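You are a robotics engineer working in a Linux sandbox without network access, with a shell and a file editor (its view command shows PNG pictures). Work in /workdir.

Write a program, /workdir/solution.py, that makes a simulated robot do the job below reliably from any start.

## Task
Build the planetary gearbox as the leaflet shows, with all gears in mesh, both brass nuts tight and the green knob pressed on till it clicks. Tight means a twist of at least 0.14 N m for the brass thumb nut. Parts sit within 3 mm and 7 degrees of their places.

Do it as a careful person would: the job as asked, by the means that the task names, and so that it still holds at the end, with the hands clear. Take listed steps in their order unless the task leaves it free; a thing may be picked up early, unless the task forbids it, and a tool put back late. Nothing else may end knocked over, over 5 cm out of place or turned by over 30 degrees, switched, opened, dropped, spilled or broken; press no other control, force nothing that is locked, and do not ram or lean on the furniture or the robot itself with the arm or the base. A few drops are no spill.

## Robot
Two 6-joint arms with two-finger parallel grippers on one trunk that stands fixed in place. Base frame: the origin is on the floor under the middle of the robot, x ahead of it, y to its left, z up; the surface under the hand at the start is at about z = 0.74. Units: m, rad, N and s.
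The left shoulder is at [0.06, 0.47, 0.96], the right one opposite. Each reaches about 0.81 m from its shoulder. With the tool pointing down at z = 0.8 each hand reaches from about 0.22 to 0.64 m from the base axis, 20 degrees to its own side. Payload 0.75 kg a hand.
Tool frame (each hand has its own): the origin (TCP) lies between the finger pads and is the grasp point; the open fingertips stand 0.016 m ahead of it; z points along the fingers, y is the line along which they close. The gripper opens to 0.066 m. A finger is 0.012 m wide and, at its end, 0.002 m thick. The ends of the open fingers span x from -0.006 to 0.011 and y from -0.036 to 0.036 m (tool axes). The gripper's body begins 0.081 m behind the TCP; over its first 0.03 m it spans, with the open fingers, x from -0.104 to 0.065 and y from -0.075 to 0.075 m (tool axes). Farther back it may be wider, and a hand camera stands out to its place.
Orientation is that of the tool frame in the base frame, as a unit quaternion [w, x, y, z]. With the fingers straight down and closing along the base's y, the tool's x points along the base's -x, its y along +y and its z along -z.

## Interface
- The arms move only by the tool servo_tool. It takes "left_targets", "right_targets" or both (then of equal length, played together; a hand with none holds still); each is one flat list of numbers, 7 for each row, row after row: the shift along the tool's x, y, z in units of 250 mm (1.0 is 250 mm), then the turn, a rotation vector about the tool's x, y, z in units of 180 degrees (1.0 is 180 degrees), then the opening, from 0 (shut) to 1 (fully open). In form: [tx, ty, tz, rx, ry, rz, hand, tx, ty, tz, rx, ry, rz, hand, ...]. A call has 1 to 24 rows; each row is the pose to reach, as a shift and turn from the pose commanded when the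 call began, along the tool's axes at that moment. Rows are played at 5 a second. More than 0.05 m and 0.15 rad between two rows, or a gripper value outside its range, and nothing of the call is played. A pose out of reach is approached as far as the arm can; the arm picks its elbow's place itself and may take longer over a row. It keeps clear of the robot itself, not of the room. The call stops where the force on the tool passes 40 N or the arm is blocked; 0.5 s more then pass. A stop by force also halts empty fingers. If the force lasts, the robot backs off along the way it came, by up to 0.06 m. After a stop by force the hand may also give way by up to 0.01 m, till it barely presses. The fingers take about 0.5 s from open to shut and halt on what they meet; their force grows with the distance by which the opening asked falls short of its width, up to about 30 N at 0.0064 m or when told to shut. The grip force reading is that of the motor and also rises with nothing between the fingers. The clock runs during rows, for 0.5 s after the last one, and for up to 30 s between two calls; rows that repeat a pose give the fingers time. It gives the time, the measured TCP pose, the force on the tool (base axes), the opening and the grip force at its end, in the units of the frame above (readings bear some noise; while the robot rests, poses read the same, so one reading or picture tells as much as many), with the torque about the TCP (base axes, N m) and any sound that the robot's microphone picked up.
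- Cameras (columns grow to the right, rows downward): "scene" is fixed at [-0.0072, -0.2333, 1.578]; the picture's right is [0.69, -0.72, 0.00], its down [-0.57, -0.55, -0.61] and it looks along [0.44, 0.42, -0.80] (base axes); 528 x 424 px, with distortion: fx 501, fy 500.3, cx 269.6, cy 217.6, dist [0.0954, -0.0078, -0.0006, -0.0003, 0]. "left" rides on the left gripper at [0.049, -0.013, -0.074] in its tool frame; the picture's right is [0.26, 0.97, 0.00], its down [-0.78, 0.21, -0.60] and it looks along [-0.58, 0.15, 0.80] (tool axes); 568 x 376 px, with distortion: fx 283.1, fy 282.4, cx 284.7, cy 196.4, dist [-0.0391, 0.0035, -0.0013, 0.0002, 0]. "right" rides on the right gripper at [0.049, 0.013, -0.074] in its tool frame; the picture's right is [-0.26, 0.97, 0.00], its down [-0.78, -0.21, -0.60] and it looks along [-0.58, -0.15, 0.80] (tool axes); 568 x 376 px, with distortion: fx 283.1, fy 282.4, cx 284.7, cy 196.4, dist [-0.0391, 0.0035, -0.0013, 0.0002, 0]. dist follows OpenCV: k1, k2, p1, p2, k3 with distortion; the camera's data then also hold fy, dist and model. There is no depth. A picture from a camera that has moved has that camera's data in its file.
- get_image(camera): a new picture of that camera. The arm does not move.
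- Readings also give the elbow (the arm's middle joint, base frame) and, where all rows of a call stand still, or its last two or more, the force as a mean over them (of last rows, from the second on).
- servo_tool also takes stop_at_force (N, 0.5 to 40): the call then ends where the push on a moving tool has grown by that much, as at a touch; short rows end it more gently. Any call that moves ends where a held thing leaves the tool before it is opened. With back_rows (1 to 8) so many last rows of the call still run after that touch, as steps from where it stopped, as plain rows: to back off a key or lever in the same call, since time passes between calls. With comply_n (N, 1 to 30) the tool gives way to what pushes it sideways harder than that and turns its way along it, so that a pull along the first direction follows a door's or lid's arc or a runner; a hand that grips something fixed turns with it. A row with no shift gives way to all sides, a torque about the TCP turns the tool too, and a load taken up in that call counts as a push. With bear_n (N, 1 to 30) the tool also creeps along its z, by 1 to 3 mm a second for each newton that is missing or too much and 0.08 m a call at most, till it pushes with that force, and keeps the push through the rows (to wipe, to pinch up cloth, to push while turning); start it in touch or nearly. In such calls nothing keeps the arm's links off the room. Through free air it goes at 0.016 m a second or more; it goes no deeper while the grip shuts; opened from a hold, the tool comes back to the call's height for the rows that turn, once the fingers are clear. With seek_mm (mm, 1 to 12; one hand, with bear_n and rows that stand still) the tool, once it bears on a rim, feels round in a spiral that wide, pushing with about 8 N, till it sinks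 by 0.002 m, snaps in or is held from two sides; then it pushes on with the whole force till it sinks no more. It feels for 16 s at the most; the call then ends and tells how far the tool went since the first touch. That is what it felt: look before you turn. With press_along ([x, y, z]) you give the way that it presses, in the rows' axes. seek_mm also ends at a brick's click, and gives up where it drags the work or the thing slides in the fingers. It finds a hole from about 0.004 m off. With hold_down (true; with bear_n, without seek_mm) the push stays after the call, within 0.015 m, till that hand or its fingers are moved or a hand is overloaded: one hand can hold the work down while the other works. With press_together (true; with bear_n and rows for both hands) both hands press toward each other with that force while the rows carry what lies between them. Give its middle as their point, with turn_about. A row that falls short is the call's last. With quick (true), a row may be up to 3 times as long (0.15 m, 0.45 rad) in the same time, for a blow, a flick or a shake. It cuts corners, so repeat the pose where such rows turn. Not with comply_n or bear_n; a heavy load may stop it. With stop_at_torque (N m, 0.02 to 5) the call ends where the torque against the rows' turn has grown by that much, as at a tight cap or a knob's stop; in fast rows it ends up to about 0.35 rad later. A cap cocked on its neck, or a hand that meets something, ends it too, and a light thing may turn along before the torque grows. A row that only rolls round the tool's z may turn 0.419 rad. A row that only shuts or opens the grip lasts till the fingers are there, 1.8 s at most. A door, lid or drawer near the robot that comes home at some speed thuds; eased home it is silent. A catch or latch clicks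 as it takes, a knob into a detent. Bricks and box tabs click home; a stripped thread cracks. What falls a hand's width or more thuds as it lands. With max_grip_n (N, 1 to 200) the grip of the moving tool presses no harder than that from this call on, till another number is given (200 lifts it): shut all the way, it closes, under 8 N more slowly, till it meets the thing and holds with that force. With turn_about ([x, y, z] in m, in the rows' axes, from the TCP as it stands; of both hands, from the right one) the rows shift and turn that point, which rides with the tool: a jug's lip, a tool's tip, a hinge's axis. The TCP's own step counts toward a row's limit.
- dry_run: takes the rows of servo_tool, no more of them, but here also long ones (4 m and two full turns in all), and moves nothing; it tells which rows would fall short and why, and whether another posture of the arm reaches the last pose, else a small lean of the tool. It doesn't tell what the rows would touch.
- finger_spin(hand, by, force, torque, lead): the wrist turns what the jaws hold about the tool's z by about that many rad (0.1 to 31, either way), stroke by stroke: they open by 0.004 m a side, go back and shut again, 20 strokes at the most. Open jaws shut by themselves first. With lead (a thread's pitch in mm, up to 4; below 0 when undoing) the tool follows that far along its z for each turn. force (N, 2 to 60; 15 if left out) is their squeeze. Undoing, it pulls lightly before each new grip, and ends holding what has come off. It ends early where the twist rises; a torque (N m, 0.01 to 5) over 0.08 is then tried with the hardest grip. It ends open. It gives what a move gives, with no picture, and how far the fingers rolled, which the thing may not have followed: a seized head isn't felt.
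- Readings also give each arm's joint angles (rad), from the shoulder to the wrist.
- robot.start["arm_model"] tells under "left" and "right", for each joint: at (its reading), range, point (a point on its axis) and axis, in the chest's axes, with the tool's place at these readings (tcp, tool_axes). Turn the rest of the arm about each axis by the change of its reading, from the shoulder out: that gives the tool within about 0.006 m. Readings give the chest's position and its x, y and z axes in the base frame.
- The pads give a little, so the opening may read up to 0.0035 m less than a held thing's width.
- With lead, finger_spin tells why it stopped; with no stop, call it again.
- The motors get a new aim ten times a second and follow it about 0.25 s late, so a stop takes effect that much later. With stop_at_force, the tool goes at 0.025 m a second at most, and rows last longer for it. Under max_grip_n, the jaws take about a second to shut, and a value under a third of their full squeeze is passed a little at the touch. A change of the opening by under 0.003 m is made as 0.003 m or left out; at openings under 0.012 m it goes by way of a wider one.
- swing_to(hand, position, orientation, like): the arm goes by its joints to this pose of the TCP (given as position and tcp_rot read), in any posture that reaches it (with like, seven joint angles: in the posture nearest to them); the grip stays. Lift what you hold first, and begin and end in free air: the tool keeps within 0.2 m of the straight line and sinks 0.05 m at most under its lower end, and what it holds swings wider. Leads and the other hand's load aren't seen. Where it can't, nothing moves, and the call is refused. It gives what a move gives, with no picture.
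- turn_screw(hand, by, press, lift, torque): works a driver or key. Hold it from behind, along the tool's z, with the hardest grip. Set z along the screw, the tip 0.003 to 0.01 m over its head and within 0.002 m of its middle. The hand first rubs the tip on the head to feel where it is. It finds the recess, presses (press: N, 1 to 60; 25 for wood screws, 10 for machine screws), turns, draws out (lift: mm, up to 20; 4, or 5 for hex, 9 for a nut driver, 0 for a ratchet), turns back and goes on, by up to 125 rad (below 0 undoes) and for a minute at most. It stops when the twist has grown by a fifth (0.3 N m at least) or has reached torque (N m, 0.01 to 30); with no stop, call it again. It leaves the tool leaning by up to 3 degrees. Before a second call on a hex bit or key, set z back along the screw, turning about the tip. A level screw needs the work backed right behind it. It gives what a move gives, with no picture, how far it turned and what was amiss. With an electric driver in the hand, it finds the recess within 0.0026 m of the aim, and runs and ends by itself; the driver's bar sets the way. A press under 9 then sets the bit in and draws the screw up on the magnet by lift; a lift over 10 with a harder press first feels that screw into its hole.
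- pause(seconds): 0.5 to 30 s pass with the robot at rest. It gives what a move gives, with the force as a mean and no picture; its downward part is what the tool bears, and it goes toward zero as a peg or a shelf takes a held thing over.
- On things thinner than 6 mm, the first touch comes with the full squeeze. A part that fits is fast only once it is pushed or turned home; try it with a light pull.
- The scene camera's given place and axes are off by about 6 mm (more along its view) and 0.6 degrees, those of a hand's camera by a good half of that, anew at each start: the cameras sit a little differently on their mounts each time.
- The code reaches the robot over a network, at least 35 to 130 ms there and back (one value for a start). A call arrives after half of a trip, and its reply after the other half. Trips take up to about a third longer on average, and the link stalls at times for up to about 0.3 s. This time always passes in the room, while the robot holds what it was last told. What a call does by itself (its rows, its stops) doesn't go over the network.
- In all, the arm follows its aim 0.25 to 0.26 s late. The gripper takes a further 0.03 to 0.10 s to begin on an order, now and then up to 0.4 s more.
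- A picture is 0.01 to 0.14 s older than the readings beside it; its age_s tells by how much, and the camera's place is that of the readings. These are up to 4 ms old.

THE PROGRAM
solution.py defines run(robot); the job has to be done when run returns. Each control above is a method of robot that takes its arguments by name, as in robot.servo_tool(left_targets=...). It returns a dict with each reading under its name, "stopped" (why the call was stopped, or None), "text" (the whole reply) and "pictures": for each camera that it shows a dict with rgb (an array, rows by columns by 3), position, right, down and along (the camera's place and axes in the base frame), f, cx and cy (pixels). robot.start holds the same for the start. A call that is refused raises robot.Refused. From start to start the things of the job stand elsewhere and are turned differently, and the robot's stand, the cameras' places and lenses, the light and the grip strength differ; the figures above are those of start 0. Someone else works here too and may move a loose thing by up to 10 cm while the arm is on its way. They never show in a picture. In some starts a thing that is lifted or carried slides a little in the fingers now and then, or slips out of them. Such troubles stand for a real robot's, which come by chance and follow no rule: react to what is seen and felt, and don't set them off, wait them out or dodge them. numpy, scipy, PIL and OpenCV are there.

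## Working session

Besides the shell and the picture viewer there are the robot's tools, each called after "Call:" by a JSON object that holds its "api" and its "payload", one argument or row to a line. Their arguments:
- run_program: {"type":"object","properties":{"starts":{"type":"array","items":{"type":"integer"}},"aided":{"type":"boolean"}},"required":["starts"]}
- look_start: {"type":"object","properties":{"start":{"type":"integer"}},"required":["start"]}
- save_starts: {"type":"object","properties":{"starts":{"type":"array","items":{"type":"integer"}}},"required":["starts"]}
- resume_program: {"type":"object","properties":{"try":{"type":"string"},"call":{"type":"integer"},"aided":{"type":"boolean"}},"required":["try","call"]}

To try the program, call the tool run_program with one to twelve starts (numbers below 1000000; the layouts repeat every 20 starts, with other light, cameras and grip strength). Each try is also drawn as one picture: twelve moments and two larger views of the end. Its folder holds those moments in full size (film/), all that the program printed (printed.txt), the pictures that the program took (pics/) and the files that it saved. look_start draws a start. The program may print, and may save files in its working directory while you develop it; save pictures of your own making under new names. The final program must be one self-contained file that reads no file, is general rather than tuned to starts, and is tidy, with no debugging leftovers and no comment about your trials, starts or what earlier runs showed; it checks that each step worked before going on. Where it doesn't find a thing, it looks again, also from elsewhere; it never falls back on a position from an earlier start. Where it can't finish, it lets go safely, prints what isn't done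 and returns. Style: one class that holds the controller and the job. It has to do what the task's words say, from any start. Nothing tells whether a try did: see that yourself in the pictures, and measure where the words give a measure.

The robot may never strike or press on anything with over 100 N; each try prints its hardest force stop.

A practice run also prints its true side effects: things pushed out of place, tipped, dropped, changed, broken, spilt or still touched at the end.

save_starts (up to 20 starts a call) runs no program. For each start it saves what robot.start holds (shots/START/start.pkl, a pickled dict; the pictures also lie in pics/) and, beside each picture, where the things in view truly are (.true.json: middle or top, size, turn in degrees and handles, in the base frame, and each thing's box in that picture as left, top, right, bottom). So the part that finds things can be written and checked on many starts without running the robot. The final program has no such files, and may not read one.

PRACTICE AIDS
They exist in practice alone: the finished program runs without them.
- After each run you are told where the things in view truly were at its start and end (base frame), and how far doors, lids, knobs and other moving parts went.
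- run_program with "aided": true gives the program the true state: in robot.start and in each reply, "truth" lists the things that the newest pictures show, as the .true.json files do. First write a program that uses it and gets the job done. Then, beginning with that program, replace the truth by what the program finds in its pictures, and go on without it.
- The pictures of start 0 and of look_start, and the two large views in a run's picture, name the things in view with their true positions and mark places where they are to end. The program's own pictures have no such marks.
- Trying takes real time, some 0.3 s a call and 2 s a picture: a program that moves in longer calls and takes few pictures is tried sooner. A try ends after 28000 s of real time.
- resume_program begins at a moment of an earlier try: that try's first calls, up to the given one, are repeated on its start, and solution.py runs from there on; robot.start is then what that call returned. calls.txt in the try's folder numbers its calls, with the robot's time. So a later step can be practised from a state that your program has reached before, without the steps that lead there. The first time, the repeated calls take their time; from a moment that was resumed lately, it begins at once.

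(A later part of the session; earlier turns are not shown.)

```bash
cd /workdir; cat src/f_core.py src/g_move.py
```

```text
# ---------------------------------------------------------------- the controller and the job

KIT = ("bearing", "carrier", "axle", "axle", "axle", "planet", "planet", "planet",
       "ring", "sun", "cover", "nut", "nut", "knob")
ARM_DOUBT = np.r_[10, 10, 6, 0.015, 0.008, 0.008, 0.04, 0.04, 0.04, [0.6] * 3, [0.006] * 3, np.zeros(6)]
PLAY_DOUBT = np.array([0.45, 0.45, 0.45, 0.002, 0.002, 0.002])


class GearboxBuilder:
    """Finds the parts of the kit and puts them together, checking each step by sight.

    One Kalman filter holds the errors of both arms (the shoulder's place, the joints' zeros,
    the hand's seat, the play of the moment) and of each part's pose, in the hand or on the table.
    """

    def __init__(self, robot):
        self.robot = robot
        self.board = Record(kind="board", shape=make_shape(board_layers(), 0.5, 1.5), pose=np.eye(4))
        self.ground = bare_ground(self.board.shape)
        self.shapes = {kind: make_shape(layers) for kind, layers in
                       dict(part_layers(), housing=housing_layers()).items()}
        for shape in self.shapes.values():
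            shape.cloud = surface_points(shape)
            shape.sparse = thinned(shape.cloud, 3)
        self.shapes["streak"].cloud = self.shapes["axle"].cloud
        self.grips = {kind: make_grips(kind, self.shapes[kind]) for kind in SITES}
        self.arms = [Record(name=name, side=side, origin=np.array([60, side * 470, 960]), slot=21 * k,
                            shoulder=np.eye(4), zeros=np.zeros(6), seat=np.eye(4), play=np.zeros(6),
                            q=None, aim=None, bias=np.zeros((2, 6)), order=WIDE, drag=4.3, held=None, parked=False)
                     for k, (name, side) in enumerate((("left", 1), ("right", -1)))]
        self.housing, *self.parts = (
            Record(kind=kind, shape=self.shapes[kind], slot=42 + 6 * k, pose=None, arm=None, grip=None,
                   parent=None, done=False, pushed=False, idling=False, left=THREAD, last=None, score=0.0,
                   missed=0, searches=0)
            for k, kind in enumerate(("housing",) + KIT))
        self.spread = np.diag(np.r_[ARM_DOUBT, ARM_DOUBT, np.zeros(6 * len(KIT) + 6)] ** 2)
        self.put(self.housing, np.eye(4), (1, 1, 0.05, 0.001, 0.001, 0.015))
        self.clicked, self.blanks, self.misgrips, self.setbacks, self.intent = False, [], [], [], None
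        self.note(robot.start)

    # ------------------------------------------------------------ what is known

    def listen(self, reply):
        self.clicked |= any(word in str(reply.get("heard")) for word in ("snap", "click"))
        #~ if reply.get("heard"): say("HEARD", reply["heard"])
        return reply

    def note(self, reply):
        """Takes in the readings of a reply."""
        self.listen(reply)
        for arm in self.arms:
            w, x, y, z = reply[arm.name + "_tcp_rot"]
            place = 1000 * np.array(reply[arm.name + "_position"]) - arm.origin
            tool = pose(Rotation.from_quat([x, y, z, w]).as_matrix(), place)
            moved = np.full(6, 1e3) if arm.q is None else gap(forward(arm.q), tool)
            kept = 0.93 * np.exp(-np.linalg.norm(moved[:3]) / 120 - np.linalg.norm(moved[3:]) / 0.5)
            play = slice(arm.slot + 15, arm.slot + 21)
            self.spread[play] *= kept
            self.spread[:, play] *= kept
            self.spread[play, play] += np.diag(PLAY_DOUBT ** 2) * (1 - kept * kept)
            arm.q, arm.play = backward(tool), kept * arm.play
            arm.opening, arm.posture = 1000 * reply[arm.name + "_width"], reply[arm.name + "_joint angles"]
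            arm.twist = reply[arm.name + "_wrist_torque"][2]
            arm.force = (reply.get(arm.name + "_mean force") or reply[arm.name + "_contact_force"])[2]
            if arm.held:
                arm.held.pose = self.hand(arm) @ arm.held.grip
        return reply

    def hand(self, arm, q=None):
        """The true pose of a hand at its present joint readings, or at these."""
        return arm.shoulder @ forward((arm.q if q is None else q) + arm.zeros) @ TIP @ arm.seat @ step(arm.play)

    def joints(self, arm, hand):
        """The joint readings that put a hand at these poses."""
        return backward(inv(arm.shoulder) @ hand @ inv(TIP @ arm.seat @ step(arm.play))) - arm.zeros

    def hand_slopes(self, arm):
        slopes = np.zeros((6, len(self.spread)))
        slopes[:, arm.slot:arm.slot + 21] = np.c_[np.r_[self.hand(arm)[:3, :3].T, np.zeros((3, 3))],
                                                  jacobian(arm.q + arm.zeros), np.eye(6), np.eye(6)]
        return slopes

    def own_slopes(self, part):
        return np.eye(6, len(self.spread), part.slot)

    def part_slopes(self, part):
        slopes = self.own_slopes(part)
        return slopes + adjoint(part.grip) @ self.hand_slopes(part.arm) if part.arm else slopes

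    def doubt(self, slopes):
        return np.sqrt(np.abs(np.diag(slopes @ self.spread @ slopes.T)))

    def absorb(self, slopes, pull, info):
        """Updates the filter with a pull on the quantities that the slopes stand for."""
        gain = self.spread @ slopes.T
        change = gain @ pull
        self.spread -= gain @ np.linalg.solve(np.eye(len(pull)) + info @ slopes @ gain, info) @ gain.T
        self.spread = (self.spread + self.spread.T) / 2
        for arm in self.arms:
            own = change[arm.slot:arm.slot + 21]
            arm.shoulder = shift(*own[:3]) @ arm.shoulder
            arm.zeros, arm.seat, arm.play = arm.zeros + own[3:9], arm.seat @ step(own[9:15]), arm.play + own[15:]
        for part in self.known():
            own = step(change[part.slot:part.slot + 6])
            if part.arm:
                part.grip = part.grip @ own
            part.pose = self.hand(part.arm) @ part.grip if part.arm else part.pose @ own

    def learn(self, slopes, off, sigma):
        """Updates the filter with a direct measurement."""
        info = np.diag(np.broadcast_to(sigma, len(off)).astype(float) ** -2)
        self.absorb(slopes, np.linalg.solve(np.eye(len(off)) + info @ slopes @ self.spread @ slopes.T,
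                                            info @ off), info)

    def loosen(self, part, sigma, frame=None):
        """Adds doubt about the pose of a part and all that it bears, along its axes or a frame's."""
        into = np.zeros((len(self.spread), 6))
        for other in self.parts + [self.housing]:
            bearer = other
            while bearer and bearer is not part:
                bearer = bearer.parent
            if bearer:
                into[other.slot:other.slot + 6] = adjoint(inv(part.pose if frame is None else frame) @ other.pose)
        self.spread += into * np.square(sigma) @ into.T

    def put(self, part, where, sigma):
        """Gives a part a new pose and forgets its old one."""
        own = slice(part.slot, part.slot + 6)
        self.spread[own], self.spread[:, own], part.pose = 0, 0, where
        part.shape = shape_at(self.shapes, part.kind, where)
        self.loosen(part, sigma)

    def attach(self, arm, part, width):
        """Lets a part ride with the hand that has just shut on it."""
        part.grip, part.width = inv(self.hand(arm)) @ part.pose, width
        self.rebase(part, -adjoint(part.grip) @ self.hand_slopes(arm))
        part.arm, part.parent, part.shape, arm.held = arm, None, self.shapes[part.kind], part

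    def detach(self, arm):
        part = arm.held
        self.rebase(part, adjoint(part.grip) @ self.hand_slopes(arm))
        part.arm, part.shape, arm.held = None, shape_at(self.shapes, part.kind, part.pose), None
        return part

    def forget(self, part):
        part.last, part.pose, part.parent = carry(part.pose, part.shape.middle), None, None

    def reframe(self, part, likeness):
        """Moves a part's frame to one in which it looks the same."""
        self.rebase(part, (adjoint(likeness) - np.eye(6)) @ self.own_slopes(part))
        part.pose = part.pose @ likeness
        if part.arm:
            part.grip = part.grip @ likeness

    def rebase(self, part, slopes):
        change = np.eye(len(self.spread))
        change[part.slot:part.slot + 6] += slopes
        self.spread = change @ self.spread @ change.T

    def pin(self, part, where, sigma, parent=None):
        """Takes a part to be at a pose, within sigma along its axes; a parent carries that pose."""
        slopes = self.part_slopes(part)
        if parent:
            slopes = slopes - adjoint(inv(parent.pose) @ part.pose) @ self.part_slopes(parent)
        self.learn(slopes, gap(part.pose, where), sigma)

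    def faint(self, part):
        """Tells if a part shows only as a gleam, as a lying axle does."""
        return part.shape is self.shapes["streak"]

    def known(self):
        return [part for part in [self.housing] + self.parts if part.pose is not None]

    def terrain(self, without=None):
        """The heights of all that lies on the table."""
        height = self.ground.copy()
        for part in self.known():
            if not part.arm and part is not without:
                points = carry(part.pose, part.shape.cloud)
                np.maximum.at(height.reshape(-1), ground_cell(points), points[:, 2])
        return height

    # ------------------------------------------------------------ moving

    def send(self, arm, aims, orders, **options):
        """Plays joint aims and openings as rows of the servo tool; tells why it stopped, if it did."""
        rows, last = [], forward(arm.aim)
        for aim, order in zip(aims, orders):
            rows += [(tool, order) for tool in straight(last, forward(aim), 47, 0.128)]
            last = rows[-1][0]
        while rows:
            chunk, rows, origin = rows[:24], rows[24:], forward(arm.aim)
            flat = np.ravel([np.r_[gap(origin, tool) / np.repeat([250, np.pi], 3), order / WIDE]
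                             for tool, order in chunk])
            reply = self.note(self.robot.servo_tool(**{arm.name + "_targets": flat.tolist()}, **options))
            arm.aim, arm.order, arm.parked = backward(chunk[-1][0]), chunk[-1][1], False
            stopped = reply["stopped"] or "out of reach" * ("out of reach" in reply["text"])
            #~ if stopped: say("STOP", arm.name, stopped[:90], arm.q, [l[50:150] for l in reply["text"].split("\n") if "reach" in l])
            if stopped:
                arm.aim = arm.q.copy()
                if "force" in stopped or "reach" in stopped:
                    self.regain(arm)
            if arm.held and arm.opening < 0.5 * arm.held.width:
                part = self.detach(arm)
                self.forget(part)
                raise RuntimeError(f"the {part.kind} slipped out of the fingers")
            if stopped:
                return stopped
        return None

    def finish(self, arm, aims, q, opening=None, **options):
        """Plays joint aims, then rocks the last one within the shoulder's slack at the angles q.

        The robot takes over the wrist's aim only after a step of some size; the rocking is that step.
        """
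        rock = np.sign((slack(q) + arm.bias)[:, 1].mean() - (aims[-1] - q)[1]) * np.array([0, 0.015, 0, 0, 0, 0])
        aims = [*aims, aims[-1] + rock] + [aims[-1]] * 3
        return self.send(arm, aims, [arm.order if opening is None else opening] * len(aims), **options)

    def drive(self, arm, path, opening=None, free=True, **options):
        """Follows a path of joint readings, leading each joint by the slack that its friction takes.

        A move through free air teaches the slack.
        """
        aims, q, lead = [], arm.q, arm.aim - arm.q
        for target in path:
            low, high = slack(target) + arm.bias
            before = lead
            lead = np.clip(np.clip(lead, low, high) + (target - q) * (high - low) / 0.0016, low, high)
            if np.abs(lead - before).max() > 0.02 and np.abs(target - q).max() > 0.006:
                aims.append(q + lead)
            aims.append(target + lead)
            q = target
        stopped = self.finish(arm, aims, q, opening, **options)
        #~ TRACE.append(("drive", arm.name, free, q, arm.q.copy(), arm.aim.copy(), np.array([lead <= low, lead >= high]), arm.bias.copy()))
        if free and not stopped and np.abs(q - arm.q).max() > 0.08:
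            #~ say("ASTRAY", q - arm.q)
            self.regain(arm)
            return "astray"
        if free and not stopped:
            short = np.clip(q - arm.q, -0.02, 0.02)
            common = 0.5 * np.where(np.abs(short) > 0.008, short, 0)
            arm.bias += 0.35 * short * [lead <= low, lead >= high] + common
            narrow = np.maximum(0.001 - np.diff(slack(q) + arm.bias, axis=0), 0)
            arm.bias += narrow * [[-0.5], [0.5]]
        return stopped

    def glide(self, arm, target, stride=12.0, opening=None, **options):
        """Moves the hand straight to a pose."""
        return self.drive(arm, self.joints(arm, straight(self.hand(arm), target, stride)), opening, **options)

    def hover(self, arm, target, stride=6.0):
        """Comes down to a pose, and rests the aims of the waist and the elbow amid their slack."""
        above = backed(target, 8)
        self.drive(arm, self.joints(arm, np.r_[straight(self.hand(arm), above), [above], straight(above, target, stride)]))
        arm.drag += 0.5 * np.clip(arm.force - arm.drag, -2, 2)
        arm.fine = np.where(FINE_JOINTS, arm.aim, arm.q + (slack(arm.q) + arm.bias).mean(0))

    def pressure(self, arm):
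        """How hard the hand presses down: the force beyond the joints' drag on a free way down."""
        return arm.force - arm.drag

    def nudge(self, arm, move, spin=0.0, point=np.zeros(3)):
        """After hover, moves a point of the hand a little, by the wrist and the sinking shoulder alone."""
        hand = self.hand(arm)
        slopes = adjoint(pose(hand[:3, :3].T, point)) @ jacobian(arm.q + arm.zeros)
        slopes = slopes[[0, 1, 5, 2]][:, FINE_JOINTS]
        aside, free = np.r_[move[:2], spin], self.pressure(arm) < 2
        sink = max(0.0, np.linalg.solve(slopes, np.r_[aside, move[2]])[0] if free else move[2] / slopes[3, 0])
        change = np.r_[0, sink, 0, np.linalg.solve(slopes[:3, 1:], aside - slopes[:3, 0] * sink * free)]
        change *= min(1.0, 0.08 / (np.abs(change).max() + 1e-9))
        start, arm.fine, count = arm.fine, arm.fine + change, int(abs(move[2]) / 2.6) + 1
        return self.finish(arm, [start + change * (k + 1) / count for k in range(count)], arm.q + change)

    def travel(self, arm, target, opening=None):
        """Takes the hand to a pose, rising over all that is in the way; tells if it got near.

        The joints' friction may read as a force that stops the arm; it then goes on more slowly.
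        """
        for other in self.arms:
            if other is not arm and not other.parked:
                self.park(other)
        for attempt in range(5):
            stopped = self.cross(arm, target, opening, 1 + 0.5 * attempt)
            if not stopped or attempt and "force" not in stopped:
                break
        return np.abs(arm.q - self.joints(arm, target)).max() < 0.4

    def cross(self, arm, target, opening, slowness):
        """One go at travelling; tells why it stopped, if it did."""
        start, end = arm.q, self.joints(arm, target)
        fine = np.linspace(start, end, 200)
        hands = self.hand(arm, fine)
        way = slowness * np.r_[0, np.cumsum(np.maximum(
            np.linalg.norm(np.diff(hands[:, :3, 3], axis=0), axis=1) / 42,
            np.linalg.norm(np.diff(hands[:, :3, :3], axis=0), axis=(1, 2)) / 0.165))]
        points = [skin[::3] if k == 0 else skin for o in {arm.opening, opening or arm.opening}
                  for k, skin in enumerate(hand_skin(o))]
        if arm.held:
            points.append(carry(arm.held.grip, arm.held.shape.sparse))
        need = 14 - clearance(hands, np.vstack(points), fenced(self.terrain(), 10))
        rise = max(0.0, need.max())
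        across = lifted(hands[np.searchsorted(way, np.linspace(0, way[-1], int(way[-1]) + 2)).clip(0, 199)], rise)
        up = self.joints(arm, straight(hands[0], across[0], 20)) if rise > 2 else []
        down = self.joints(arm, straight(across[-1], target, 20)) if rise > 2 else []
        across = self.joints(arm, across)
        if len(up) and need[0] > 0 and opening is not None and abs(opening - arm.order) > 1:
            stopped = self.drive(arm, up)
            return stopped or self.drive(arm, [*across, across[-1], *down], opening)
        return self.drive(arm, [*up, *across, across[-1], *down], opening)

    def parking(self, arm):
        return shift(230, 10 * arm.side, 70) @ DOWN

    def park(self, arm):
        """Takes an arm out of the way, to its own side."""
        for other in self.arms:
            other.parked, other.was_parked = True, other.parked
        self.travel(arm, arm.shoulder @ self.parking(arm) @ TIP, None if arm.held else WIDE)
        for other in self.arms:
            other.parked = other is arm or other.was_parked

    def swing(self, arm, tool):
        """Goes by the joints to a pose from the shoulder, which also makes the aim known."""
        x, y, z, w = Rotation.from_matrix(tool[:3, :3]).as_quat()
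        place = (tool[:3, 3] + arm.origin) / 1000
        reply = self.note(self.robot.swing_to(hand=arm.name, position=place.tolist(), orientation=[w, x, y, z],
                                              like=arm.posture))
        arm.aim = arm.q.copy() if reply["stopped"] else backward(tool)

    def regain(self, arm):
        """Makes the aim known again after the robot has changed it by an unknown amount."""
        try:
            self.swing(arm, forward(arm.q + (slack(arm.q) + arm.bias).mean(0)))
        except self.robot.Refused:
            arm.aim = arm.q.copy()

    def set_opening(self, arm, opening, rows=3, **options):
        return self.send(arm, [arm.aim] * rows, [opening] * rows, **options)
```

```bash
cd /workdir; cat src/h_look.py src/i_find.py src/i_plan.py
```

```text
    # ------------------------------------------------------------ looking

    def picture(self, arm):
        view = make_view(self.listen(self.robot.get_image(camera=arm.name))["pictures"][arm.name])
        view.arm, view.opening, view.gain = arm, arm.opening, arm.gain
        view.pose = self.hand(arm) @ arm.mount
        view.fingers = finger_planes(arm.mount, arm.opening)
        #~ VIEWS.append(view)
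        return view

    def scene(self):
        return [self.board] + self.known()

    def in_sight(self, view, body, farthest=420):
        if self.faint(body) and unit(view.pose[:3, 3] - body.pose[:3, 3])[2] < 0.75:
            return False
        points = carry(inv(view.pose) @ body.pose, body.shape.sparse)
        return ((points[:, 2] > 20) & (points[:, 2] < farthest) & inside(view, project(view, points))).mean() > 0.1

    def match(self, view):
        """Fits the camera and the known parts to a picture; notes how well each part agrees."""
        arm = view.arm
        bodies = [part for part in self.known() if self.in_sight(view, part)]
        scene, scores = self.scene(), {}
        for _ in range(2):
            slopes = np.vstack([adjoint(arm.mount) @ self.hand_slopes(arm)] + [self.part_slopes(b) for b in bodies])
            spread = slopes @ self.spread @ slopes.T
            free, view.pose = [view] + bodies, self.hand(arm) @ arm.mount
            before = [thing.pose for thing in free]
            blur = max([np.sqrt(np.trace(spread[:3, :3])) / 150 + np.sqrt(np.trace(spread[3:6, 3:6]))]
                       + [np.sqrt(np.trace(spread[k:k + 3, k:k + 3])) / np.linalg.norm(b.pose[:3, 3] - view.pose[:3, 3])
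                          for k, b in zip(range(6, 999, 6), bodies)]) * view.focal[0]
            reaches = (12, 6, 3) if blur > 4 else (6, 3)
            noise = block_diag(np.zeros((6, 6)), *(sighting_doubt(view, body) for body in bodies))
            pull, info, sets = fit([view], [self.board] + bodies, scene, free, spread + noise, reaches)
            scores.update({id(e.body): (agreement(e), len(e.uv)) for e in sets})
            for thing, where in zip(free, before):
                thing.pose = where
            good = [b for b in bodies if scores.get(id(b), (1, 0))[0] > 0.17]
            if len(good) == len(bodies):
                break
            bodies = good
        self.absorb(slopes, pull, np.linalg.solve(np.eye(len(pull)) + info @ noise, info))
        view.pose, view.scores = self.hand(arm) @ arm.mount, scores
        #~ view.sets = sets
        for part in self.parts:
            score, count = scores.get(id(part), (0, 0))
            if count > 15:
                part.missed = part.missed + 1 if score < 0.17 else 0
        return view

    def look(self, arm):
        return self.match(self.picture(arm))

    def balance(self, view):
        """Takes the camera's colour cast from the bare board."""
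        uv = np.stack(np.meshgrid(*(np.arange(10, n, 16) for n in view.size)), -1).reshape(-1, 2)
        _, _, paint, light = cast(view, rays(view, uv), self.scene())
        bare = (paint == list(PAINTS).index("wood")) & (light > 0.9)
        if bare.sum() > 30:
            view.gain = np.median(view.image[uv[bare, 1], uv[bare, 0]], 0) / PAINTS["wood"]

    def find_board(self):
        """Finds the board roughly in the fixed camera's picture, which sets the work frame."""
        view = make_view(self.robot.get_image(camera="scene")["pictures"]["scene"])
        in_base, middle = view.pose, shift(500, 50, 752)
        view.pose, scene = inv(middle) @ in_base, self.scene()
        sets = [expected_edges(view, body, scene, 200) for body in scene]
        offsets = np.stack(np.meshgrid(np.arange(-180, 181, 3), np.arange(-210, 211, 3), [0]), -1).reshape(-1, 3)
        view.pose = shift(*-offsets[sweep(sets, offsets, 1.2).argmax()]) @ view.pose
        self.balance(view)
        spread = np.diag([8, 8, 8, 0.015, 0.015, 0.015]) ** 2
        sets = fit([view], scene, scene, [view], spread, (5, 3))[2]
        found = in_base @ inv(view.pose)
        middle = shift(*found[:2, 3], 752) @ turn(z=heading(found))
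        for arm in self.arms:
            arm.shoulder = inv(middle) @ shift(*arm.origin)
        #~ say("board", middle[:3, 3], heading(found), found[2, 3], [round(agreement(e), 2) for e in sets]); view.sets = sets; VIEWS.append(view)
        return view

    def viewpoint(self, arm, point, distance, shun=()):
        """The handiest pose from which a hand's camera sees a point, and its cost.

        It keeps away from the directions to shun.
        """
        turns = (about(2, np.arange(0, 360, 10) * DEG)[:, None] @ DOWN
                 @ about(1, np.arange(-40, 41, 8) * DEG)).reshape(-1, 4, 4)
        spot = np.array([49 - 0.45 * distance, 0, 0.89 * distance - 90])
        hands = shift(*point) @ turns @ shift(*-spot)
        q = self.joints(arm, hands)
        sight = unit(point - (hands @ arm.mount)[:, :3, 3])
        cost = strain(q) + 3 * (1 + sight[:, 2]) + 0.12 * np.abs(q - arm.q).max(1)
        for direction in shun:
            cost += 1.5 * np.exp(-((sight - direction) ** 2).sum(1) / 0.12)
        k = np.flatnonzero(np.isfinite(cost))
        cost[k] += np.clip(12 - clearance(hands[k], np.vstack(hand_skin(WIDE)), fenced(self.terrain(), 10)), 0, 99)
        return hands[cost.argmin()], cost.min()

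    def calibrate(self, arm):
        """Finds the camera's place in the hand from the fingers, and the arm's from the board."""
        given = make_view(self.robot.start["pictures"][arm.name]).pose
        start = self.robot.start
        w, x, y, z = start[arm.name + "_tcp_rot"]
        tool = pose(Rotation.from_quat([x, y, z, w]).as_matrix(), 1000 * np.array(start[arm.name + "_position"]))
        arm.mount, arm.gain = inv(tool @ TIP) @ given, np.ones(3)
        self.travel(arm, self.viewpoint(arm, (0, 40 * arm.side, 0), 270)[0], 22)
        views = []
        for opening in (22, 36, 50, WIDE):
            self.set_opening(arm, opening)
            views.append(self.picture(arm))
        arm.mount = fit_mount(views, arm.mount)
        view = views[-1]
        view.fingers = finger_planes(arm.mount, view.opening)
        guess, scene, trials = self.hand(arm) @ arm.mount, self.scene(), []
        view.pose = guess
        self.balance(view)
        for roll in (-5, -2, 2, 5):
            view.pose = guess @ turn(z=roll * DEG)
            slide = best_slide([expected_edges(view, body, scene, 200) for body in scene], 60, 3)
            view.pose = view.pose @ turn(slide[1] / view.focal[1], -slide[0] / view.focal[0])
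            for reaches, most in (((12, 6), 6), ((4,), 4)):
                sets = fit([view], scene, scene, [view], np.diag([most] * 3 + [most / 150] * 3) ** 2, reaches, 200)[2]
            trials.append((sum(agreement(e) * len(e.uv) for e in sets), view.pose))
        view.pose = max(trials, key=lambda trial: trial[0])[1]
        self.balance(view)
        arm.gain = view.gain
        for _ in range(2):
            self.learn(adjoint(arm.mount) @ self.hand_slopes(arm), gap(self.hand(arm) @ arm.mount, view.pose),
                       np.repeat([3, 0.015], 3))
        #~ say("calib", arm.name, [round(t[0]) for t in trials], gap(guess, view.pose) * [1, 1, 1, 57, 57, 57], arm.mount[:3, 3], arm.gain)
        return self.match(view)

    def survey(self, arm, distance=235):
        """Pictures of an arm's own half of the table, from above."""
        views = []
        for x, y in ((-130, 30), (-130, 180), (-130, 330), (10, 340), (10, 190), (-50, 260), (-50, 110)):
            self.travel(arm, self.viewpoint(arm, (x, y * arm.side, 0), distance)[0], WIDE)
            views.append(self.look(arm))
        return views


    # ------------------------------------------------------------ finding

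    def rest(self, part):
        """If a part lies about level on the board or the table, takes it to lie just so."""
        lying = 90 in LYING.get(part.kind, []) and abs(part.pose[2, 2]) < 0.4
        if lying:
            self.reframe(part, turn(z=np.arctan2(part.pose[2, 1], part.pose[2, 0])))
        shape, where = self.shapes[part.kind], part.pose
        axis = unit(where[:3, 2] * [1, 1, 0]) if lying else np.sign(where[2, 2]) * UP
        middle = carry(where, shape.middle)
        level = shift(*middle) @ turn(*np.cross(where[:3, 2], axis)) @ shift(*-middle) @ where
        afloat = hold_on(shape, level, narrowed(np.minimum(self.ground, 0), 2))
        if where[:3, 2] @ axis > np.cos(9 * DEG) and abs(afloat) < 3:
            self.pin(part, lifted(level, -afloat), (0.2, 99, 99, 9, 0.01, 9) if lying else (99, 99, 0.1, 0.002, 0.002, 9))

    def settle_on(self, part, score, where):
        self.put(part, where, (1.5, 1.5, 1.5, 0.08, 0.08, 0.08))
        self.rest(part)
        part.score, part.missed = score, 0

    def views_of(self, points, distance):
        """Pictures of these points, each from another side."""
        views, shun = [], []
        arm = min(self.arms, key=lambda arm: self.viewpoint(arm, points[0], distance)[1] + 0.3 * arm.parked)
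        for point in points:
            where, cost = self.viewpoint(arm, point, distance, shun)
            if cost < 20:
                self.travel(arm, where, WIDE)
                views.append(self.look(arm))
                shun.append(unit(point - views[-1].pose[:3, 3]))
        return views

    def candidates(self, part, views, count, near=None):
        """Fits of a part at the likeliest places that these pictures show, the best first."""
        if not views:
            return []
        for view in views:
            if view.bare is None:
                read_floor(view, self.board)
        others = [other for other in self.known() if other is not part]
        found = clues(part.kind, views, others, self.ground)
        if near is None:
            found.sort(key=lambda clue: self.times(self.blanks, part, clue[1:3]))
        else:
            found = [clue for clue in found if 6 < np.hypot(*(clue[1:3] - near[:2])) < 45]
            found = [(1, *near[:2], cue) for cue in range(len(CUES[part.kind][1]))] + found
        fits = [best_pose(part.kind, self.shapes, clue, views, [self.board] + others, self.terrain(without=part))
                for clue in found[:count]]
        kept = []
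        for score, where in sorted(fits, key=lambda found: -found[0]):
            spot = carry(where, part.shape.middle)
            if not self.phantom(part, where) and all(np.hypot(*(spot - other)[:2]) > 9 for _, _, other in kept):
                kept.append((score * 0.7 ** (self.times(self.blanks, part, spot) * (near is None)), where, spot))
        return sorted((found[:2] for found in kept), key=lambda found: -found[0])

    def times(self, notes, part, spot):
        """How many of these notes are about this kind of part at this spot."""
        return sum(kind == part.kind and np.hypot(*(place[:2] - spot[:2])) < 10 for kind, place in notes)

    def phantom(self, part, where):
        """Tells if the fingers have twice failed to get hold of anything where a part seems to lie."""
        return self.times(self.misgrips, part, carry(where, part.shape.middle)) > 1

    def inspect(self, part):
        """Takes a close look at where a part is thought to be, and fits it anew; tells if it is there."""
        spot = carry(part.pose, part.shape.middle)
        self.loosen(part, (1, 1, 1, 0.05, 0.05, 0.05))
        views = self.views_of([spot] * 2, 135 + part.shape.hi[1])
        others = [other for other in self.scene() if other is not part]
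        guesses = [part.pose]
        if part is self.next_part() and np.hypot(*(self.home(part)[:2, 3] - spot[:2])) < 15:
            guesses.append(self.home(part))
        fits = [trial(part.kind, self.shapes, where, views, others, (1, 1, 1, 0.03, 0.03, 0.03), (4, 2.5))
                for where in guesses]
        fits[1:] = [(1.08 * score, where) for score, where in fits[1:]]  # of like fits, the seat is the likelier
        fits += self.candidates(part, views, 2 + (part.kind == "axle"), spot)
        #~ old = part.pose; part.pose = max(fits, key=lambda found: found[0])[1]; say("  inspect", part.kind, np.array([f[0] for f in fits]), err(self, part)); part.pose = old
        fits = [(score, where) for score, where in fits
                if score > least_score(part.kind, where) * 0.88 ** part.searches and not self.phantom(part, where)]
        if not fits:
            self.blanks.append((part.kind, spot))
            self.forget(part)
            return False
        self.settle_on(part, *max(fits, key=lambda found: found[0]))
        return True

    def wider_views(self, part, effort):
        """Ever wider sets of pictures in which to look for a part."""
        if effort and part.last is not None:
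            around = [np.r_[np.minimum(part.last[:2] + offset, (90, 999)), 0] for offset in spun(box(-45, 45, -45, 45), 0.8)]
            yield self.views_of(around, 250)
        yield self.overview
        for distance in (235, 190) * (effort > 1):
            self.overview = [view for arm in self.arms for view in self.survey(arm, distance)]
            yield self.overview

    def guesses(self, part, effort):
        """The poses in which a lost part may lie, with their scores, as the search goes on."""
        for views in self.wider_views(part, effort):
            fits = self.candidates(part, views, 20 if part.kind == "axle" else 4)
            yield from fits[:1] + [found for found in fits[1:3] if found[0] > 0.5 * PLAUSIBLE]
        if effort > 1:
            yield from ((0, seat) for seat in self.seats(part)[:1 if part.kind == "carrier" else None])

    def locate(self, part, effort):
        """Makes sure of where a part lies, and searches for it if it is not there; tells if it was found.

        With effort 0 it searches the pictures at hand, with 1 the part's surroundings, with 2 everywhere.
        """
        if part.pose is not None and self.inspect(part):
            return True
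        last = part.last
        for score, where in self.guesses(part, effort):
            self.settle_on(part, score, where)
            if self.inspect(part):
                return True
            part.last = last
        return False

    def catch_up(self, sought):
        """Finds anew the other loose parts that pictures have ceased to show, as when someone has moved them."""
        for part in self.parts:
            if part is not sought and part.pose is not None and not part.parent and part.missed > 1:
                #~ say("MISSED", part.kind, err(self, part))
                self.locate(part, 1)

    def find(self, part):
        self.catch_up(part)
        if not self.locate(part, 2):
            part.searches += 1
            raise RuntimeError(f"the {part.kind} is nowhere to be seen")
        self.catch_up(part)

    def take_stock(self):
        """Calibrates both arms, surveys the table and finds all the parts."""
        for arm in self.arms:
            self.swing(arm, self.parking(arm))
            arm.parked = True
        self.find_board()
        self.overview = [view for arm in self.arms[::-1] for view in [self.calibrate(arm)] + self.survey(arm)]
        for kind in CUES:
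            parts = [part for part in self.parts if part.kind == kind]
            fits = self.candidates(parts[0], self.overview, 24 if kind == "axle" else len(parts) + 1)
            for part, (score, where) in zip(parts, fits):
                if score > 0.5 * PLAUSIBLE:
                    self.settle_on(part, score, where)
                    #~ say("found", kind, score, err(self, part))
            for part in parts:
                if part.score < 1.1 * PLAUSIBLE:
                    self.locate(part, 0)

    # ------------------------------------------------------------ planning

    def obstacles(self, part):
        height = self.terrain(without=part)
        return [fenced(height, radius) for radius in (1, 4, 9)]

    def hand_costs(self, arm, hands, opening, maps):
        """What speaks against these hand poses: strained joints, tight room, a low camera, earlier setbacks."""
        costs = np.full(len(hands), np.inf)
        k = np.flatnonzero(hands[:, 2, 2] < -STEEPEST)
        costs[k] = (strain(self.joints(arm, hands[k])) + 0.5 * strain(self.joints(arm, lifted(hands[k], 25)))
                    + 1.2 * (1 + hands[k, 2, 2]) + 3 * hands[k, 2, 1] ** 2
                    + 0.8 * (1 + hands[k, 2, :3] @ arm.mount[:3, 2]) + 15 * leaning(hands[k], 55 * DEG))
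        for hand in self.setbacks:
            costs[k] += 1.2 * np.exp(-(((hands[k] - hand) / [0.45, 0.45, 0.45, 15]) ** 2).sum((1, 2)))
        tips, rest = hand_skin(opening)
        for points, height, least, enough in ((tips, maps[0], 0, 2.5), (rest, maps[1], 3, 14),
                                              (tips, maps[1], -np.inf, 0), (rest, maps[2], -np.inf, 3)):
            k = np.flatnonzero(np.isfinite(costs))
            room = clearance(hands[k], points, height)
            lack = np.clip((enough - room) / (enough - least if least > -np.inf else 4), 0, 1)
            costs[k] += np.where(room < least, np.inf, lack ** 2)
        return costs

    def grip_costs(self, arm, poses, same, grips, play, maps, final=False):
        """For each pose of a part and each grip, the least cost and the number of its likeness.

        The final pose calls for fine steering, which a hand does badly when it is strained or leans far.
        """
        costs = np.full((len(poses), len(same), len(grips.hands)), np.inf)
        frames = poses[:, None] @ same
        rise = frames[:, :, 2, :3] @ grips.hands[:, :3, 1:3].transpose(2, 1, 0)[:, None]
        level = np.abs(rise[0]) < np.abs(rise[0]).min(1, keepdims=True) + (0.6 if len(poses) == 1 else 0.05)
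        for width in np.unique(grips.widths):
            i, j, k = np.nonzero((rise[1] < -STEEPEST) & level & (grips.widths == width))
            hands = frames[i, j] @ grips.hands[k]
            cost = self.hand_costs(arm, hands, min(WIDE, width + play), maps)
            costs[i, j, k] = 1.5 * cost + 14 * leaning(hands, 44 * DEG) if final else cost
        return costs.min(1) + grips.costs, costs.argmin(1)

    def free_places(self, part, turns, shun=()):
        """The poses in which a part, turned in these ways, would touch clear spots of the board near both arms.

        They keep away from the places to shun.
        """
        shape, margin = self.shapes[part.kind], 14 if part.kind in ("axle", "sun") else 6
        height = widened(self.terrain(without=part), margin)
        spots = np.array([shift(x, y) for x in range(-114, 91, 6) for y in range(-270, 271, 6)
                          if all(np.hypot(x - place[0, 3], y - place[1, 3]) > 105 for place in shun)])
        reach = np.max([np.linalg.norm(spots[:, :3, 3] - arm.shoulder[:3, 3], axis=1) for arm in self.arms], 0)
        spots, places = spots[reach.argsort()], []
        for turned in turns @ shift(*-shape.middle):
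            cloud = carry(turned, shape.cloud)
            free = spots[(clearance(spots, thinned(cloud * [1, 1, 0], 4), height) > -0.5)
                         & (spots[:, 0, 3] + max(cloud[:, 0].min(), -30) - margin > -130)]
            for _ in range(20):
                if len(free):
                    places.append(lifted(free[0] @ turned, -cloud[:, 2].min()))
                    free = free[np.hypot(*(free[:, :2, 3] - free[0, :2, 3]).T) > 42]
        return np.reshape(places, (-1, 4, 4))

    def plan(self, part, goals, regrip=True, direct=True):
        """The first leg of the cheapest way to take a part to one of the goals, maybe by new grips.

        It tells the arm, the hand's pose in the part, the width, and where to take the part.
        """
        shape, maps, grips = self.shapes[part.kind], self.obstacles(part), self.grips[part.kind]
        same, here = likenesses(part.kind, shape), likenesses(part.kind, shape, part.pose)
        if part.arm:
            mine = Record(hands=inv(part.grip)[None], widths=np.array([part.width]), costs=np.zeros(1))
            starts = [(part.arm, mine, np.zeros(1), np.eye(4)[None])]
        else:
            starts = []
            for arm in self.arms:
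                (costs,), (which,) = self.grip_costs(arm, part.pose[None], here, grips, PICK_PLAY, maps)
                for k in np.flatnonzero(np.isfinite(costs)):
                    costs[k] += 6 * snags(shape, part.pose, part.pose @ here[which[k]] @ grips.hands[k], grips.widths[k])
                starts.append((arm, grips, costs, here[which]))

        def best_leg(poses, onward, final):
            legs = []
            for arm, held, costs, frames in starts:
                usable = np.flatnonzero(np.isfinite(costs))
                if len(usable) and len(poses):
                    some = Record(**{name: value[usable] for name, value in vars(held).items()})
                    ends, which = self.grip_costs(arm, poses, same, some, PLACE_PLAY, maps, final)
                    total = costs[usable] + ends + onward[:, None]
                    i, k = np.unravel_index(total.argmin(), total.shape)
                    legs.append(Record(cost=total[i, k], arm=arm, hand=frames[usable[k]] @ some.hands[k], final=final,
                                       width=some.widths[k], goal=i, place=poses[i], likeness=same[which[i, k]]))
            return min(legs, key=lambda leg: leg.cost, default=Record(cost=np.inf))

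        leg = best_leg(goals, np.zeros(len(goals)), True) if direct else Record(cost=np.inf)
        if regrip and leg.cost > REGRIP + 1:
            places = self.free_places(part, resting_turns(part.kind))
            ends = np.array([self.grip_costs(arm, goals, same, grips, PLACE_PLAY, maps, True)[0].min(0)
                             for arm in self.arms])
            stops = np.array([self.grip_costs(arm, places, same, grips, PICK_PLAY, maps)[0] for arm in self.arms])
            for _ in range(3 * bool(len(places))):
                onward = (stops + ends[:, None]).min((0, 2)) + REGRIP
                ends = np.minimum(ends, (stops + onward[:, None]).min(1))
            if len(places):
                onward += REGRIP * (not direct) * (places[:, 2, 2] < 0.5)
                leg = min(leg, best_leg(lifted(places, 1), onward, False), key=lambda leg: leg.cost)
        return leg if np.isfinite(leg.cost) else None
```

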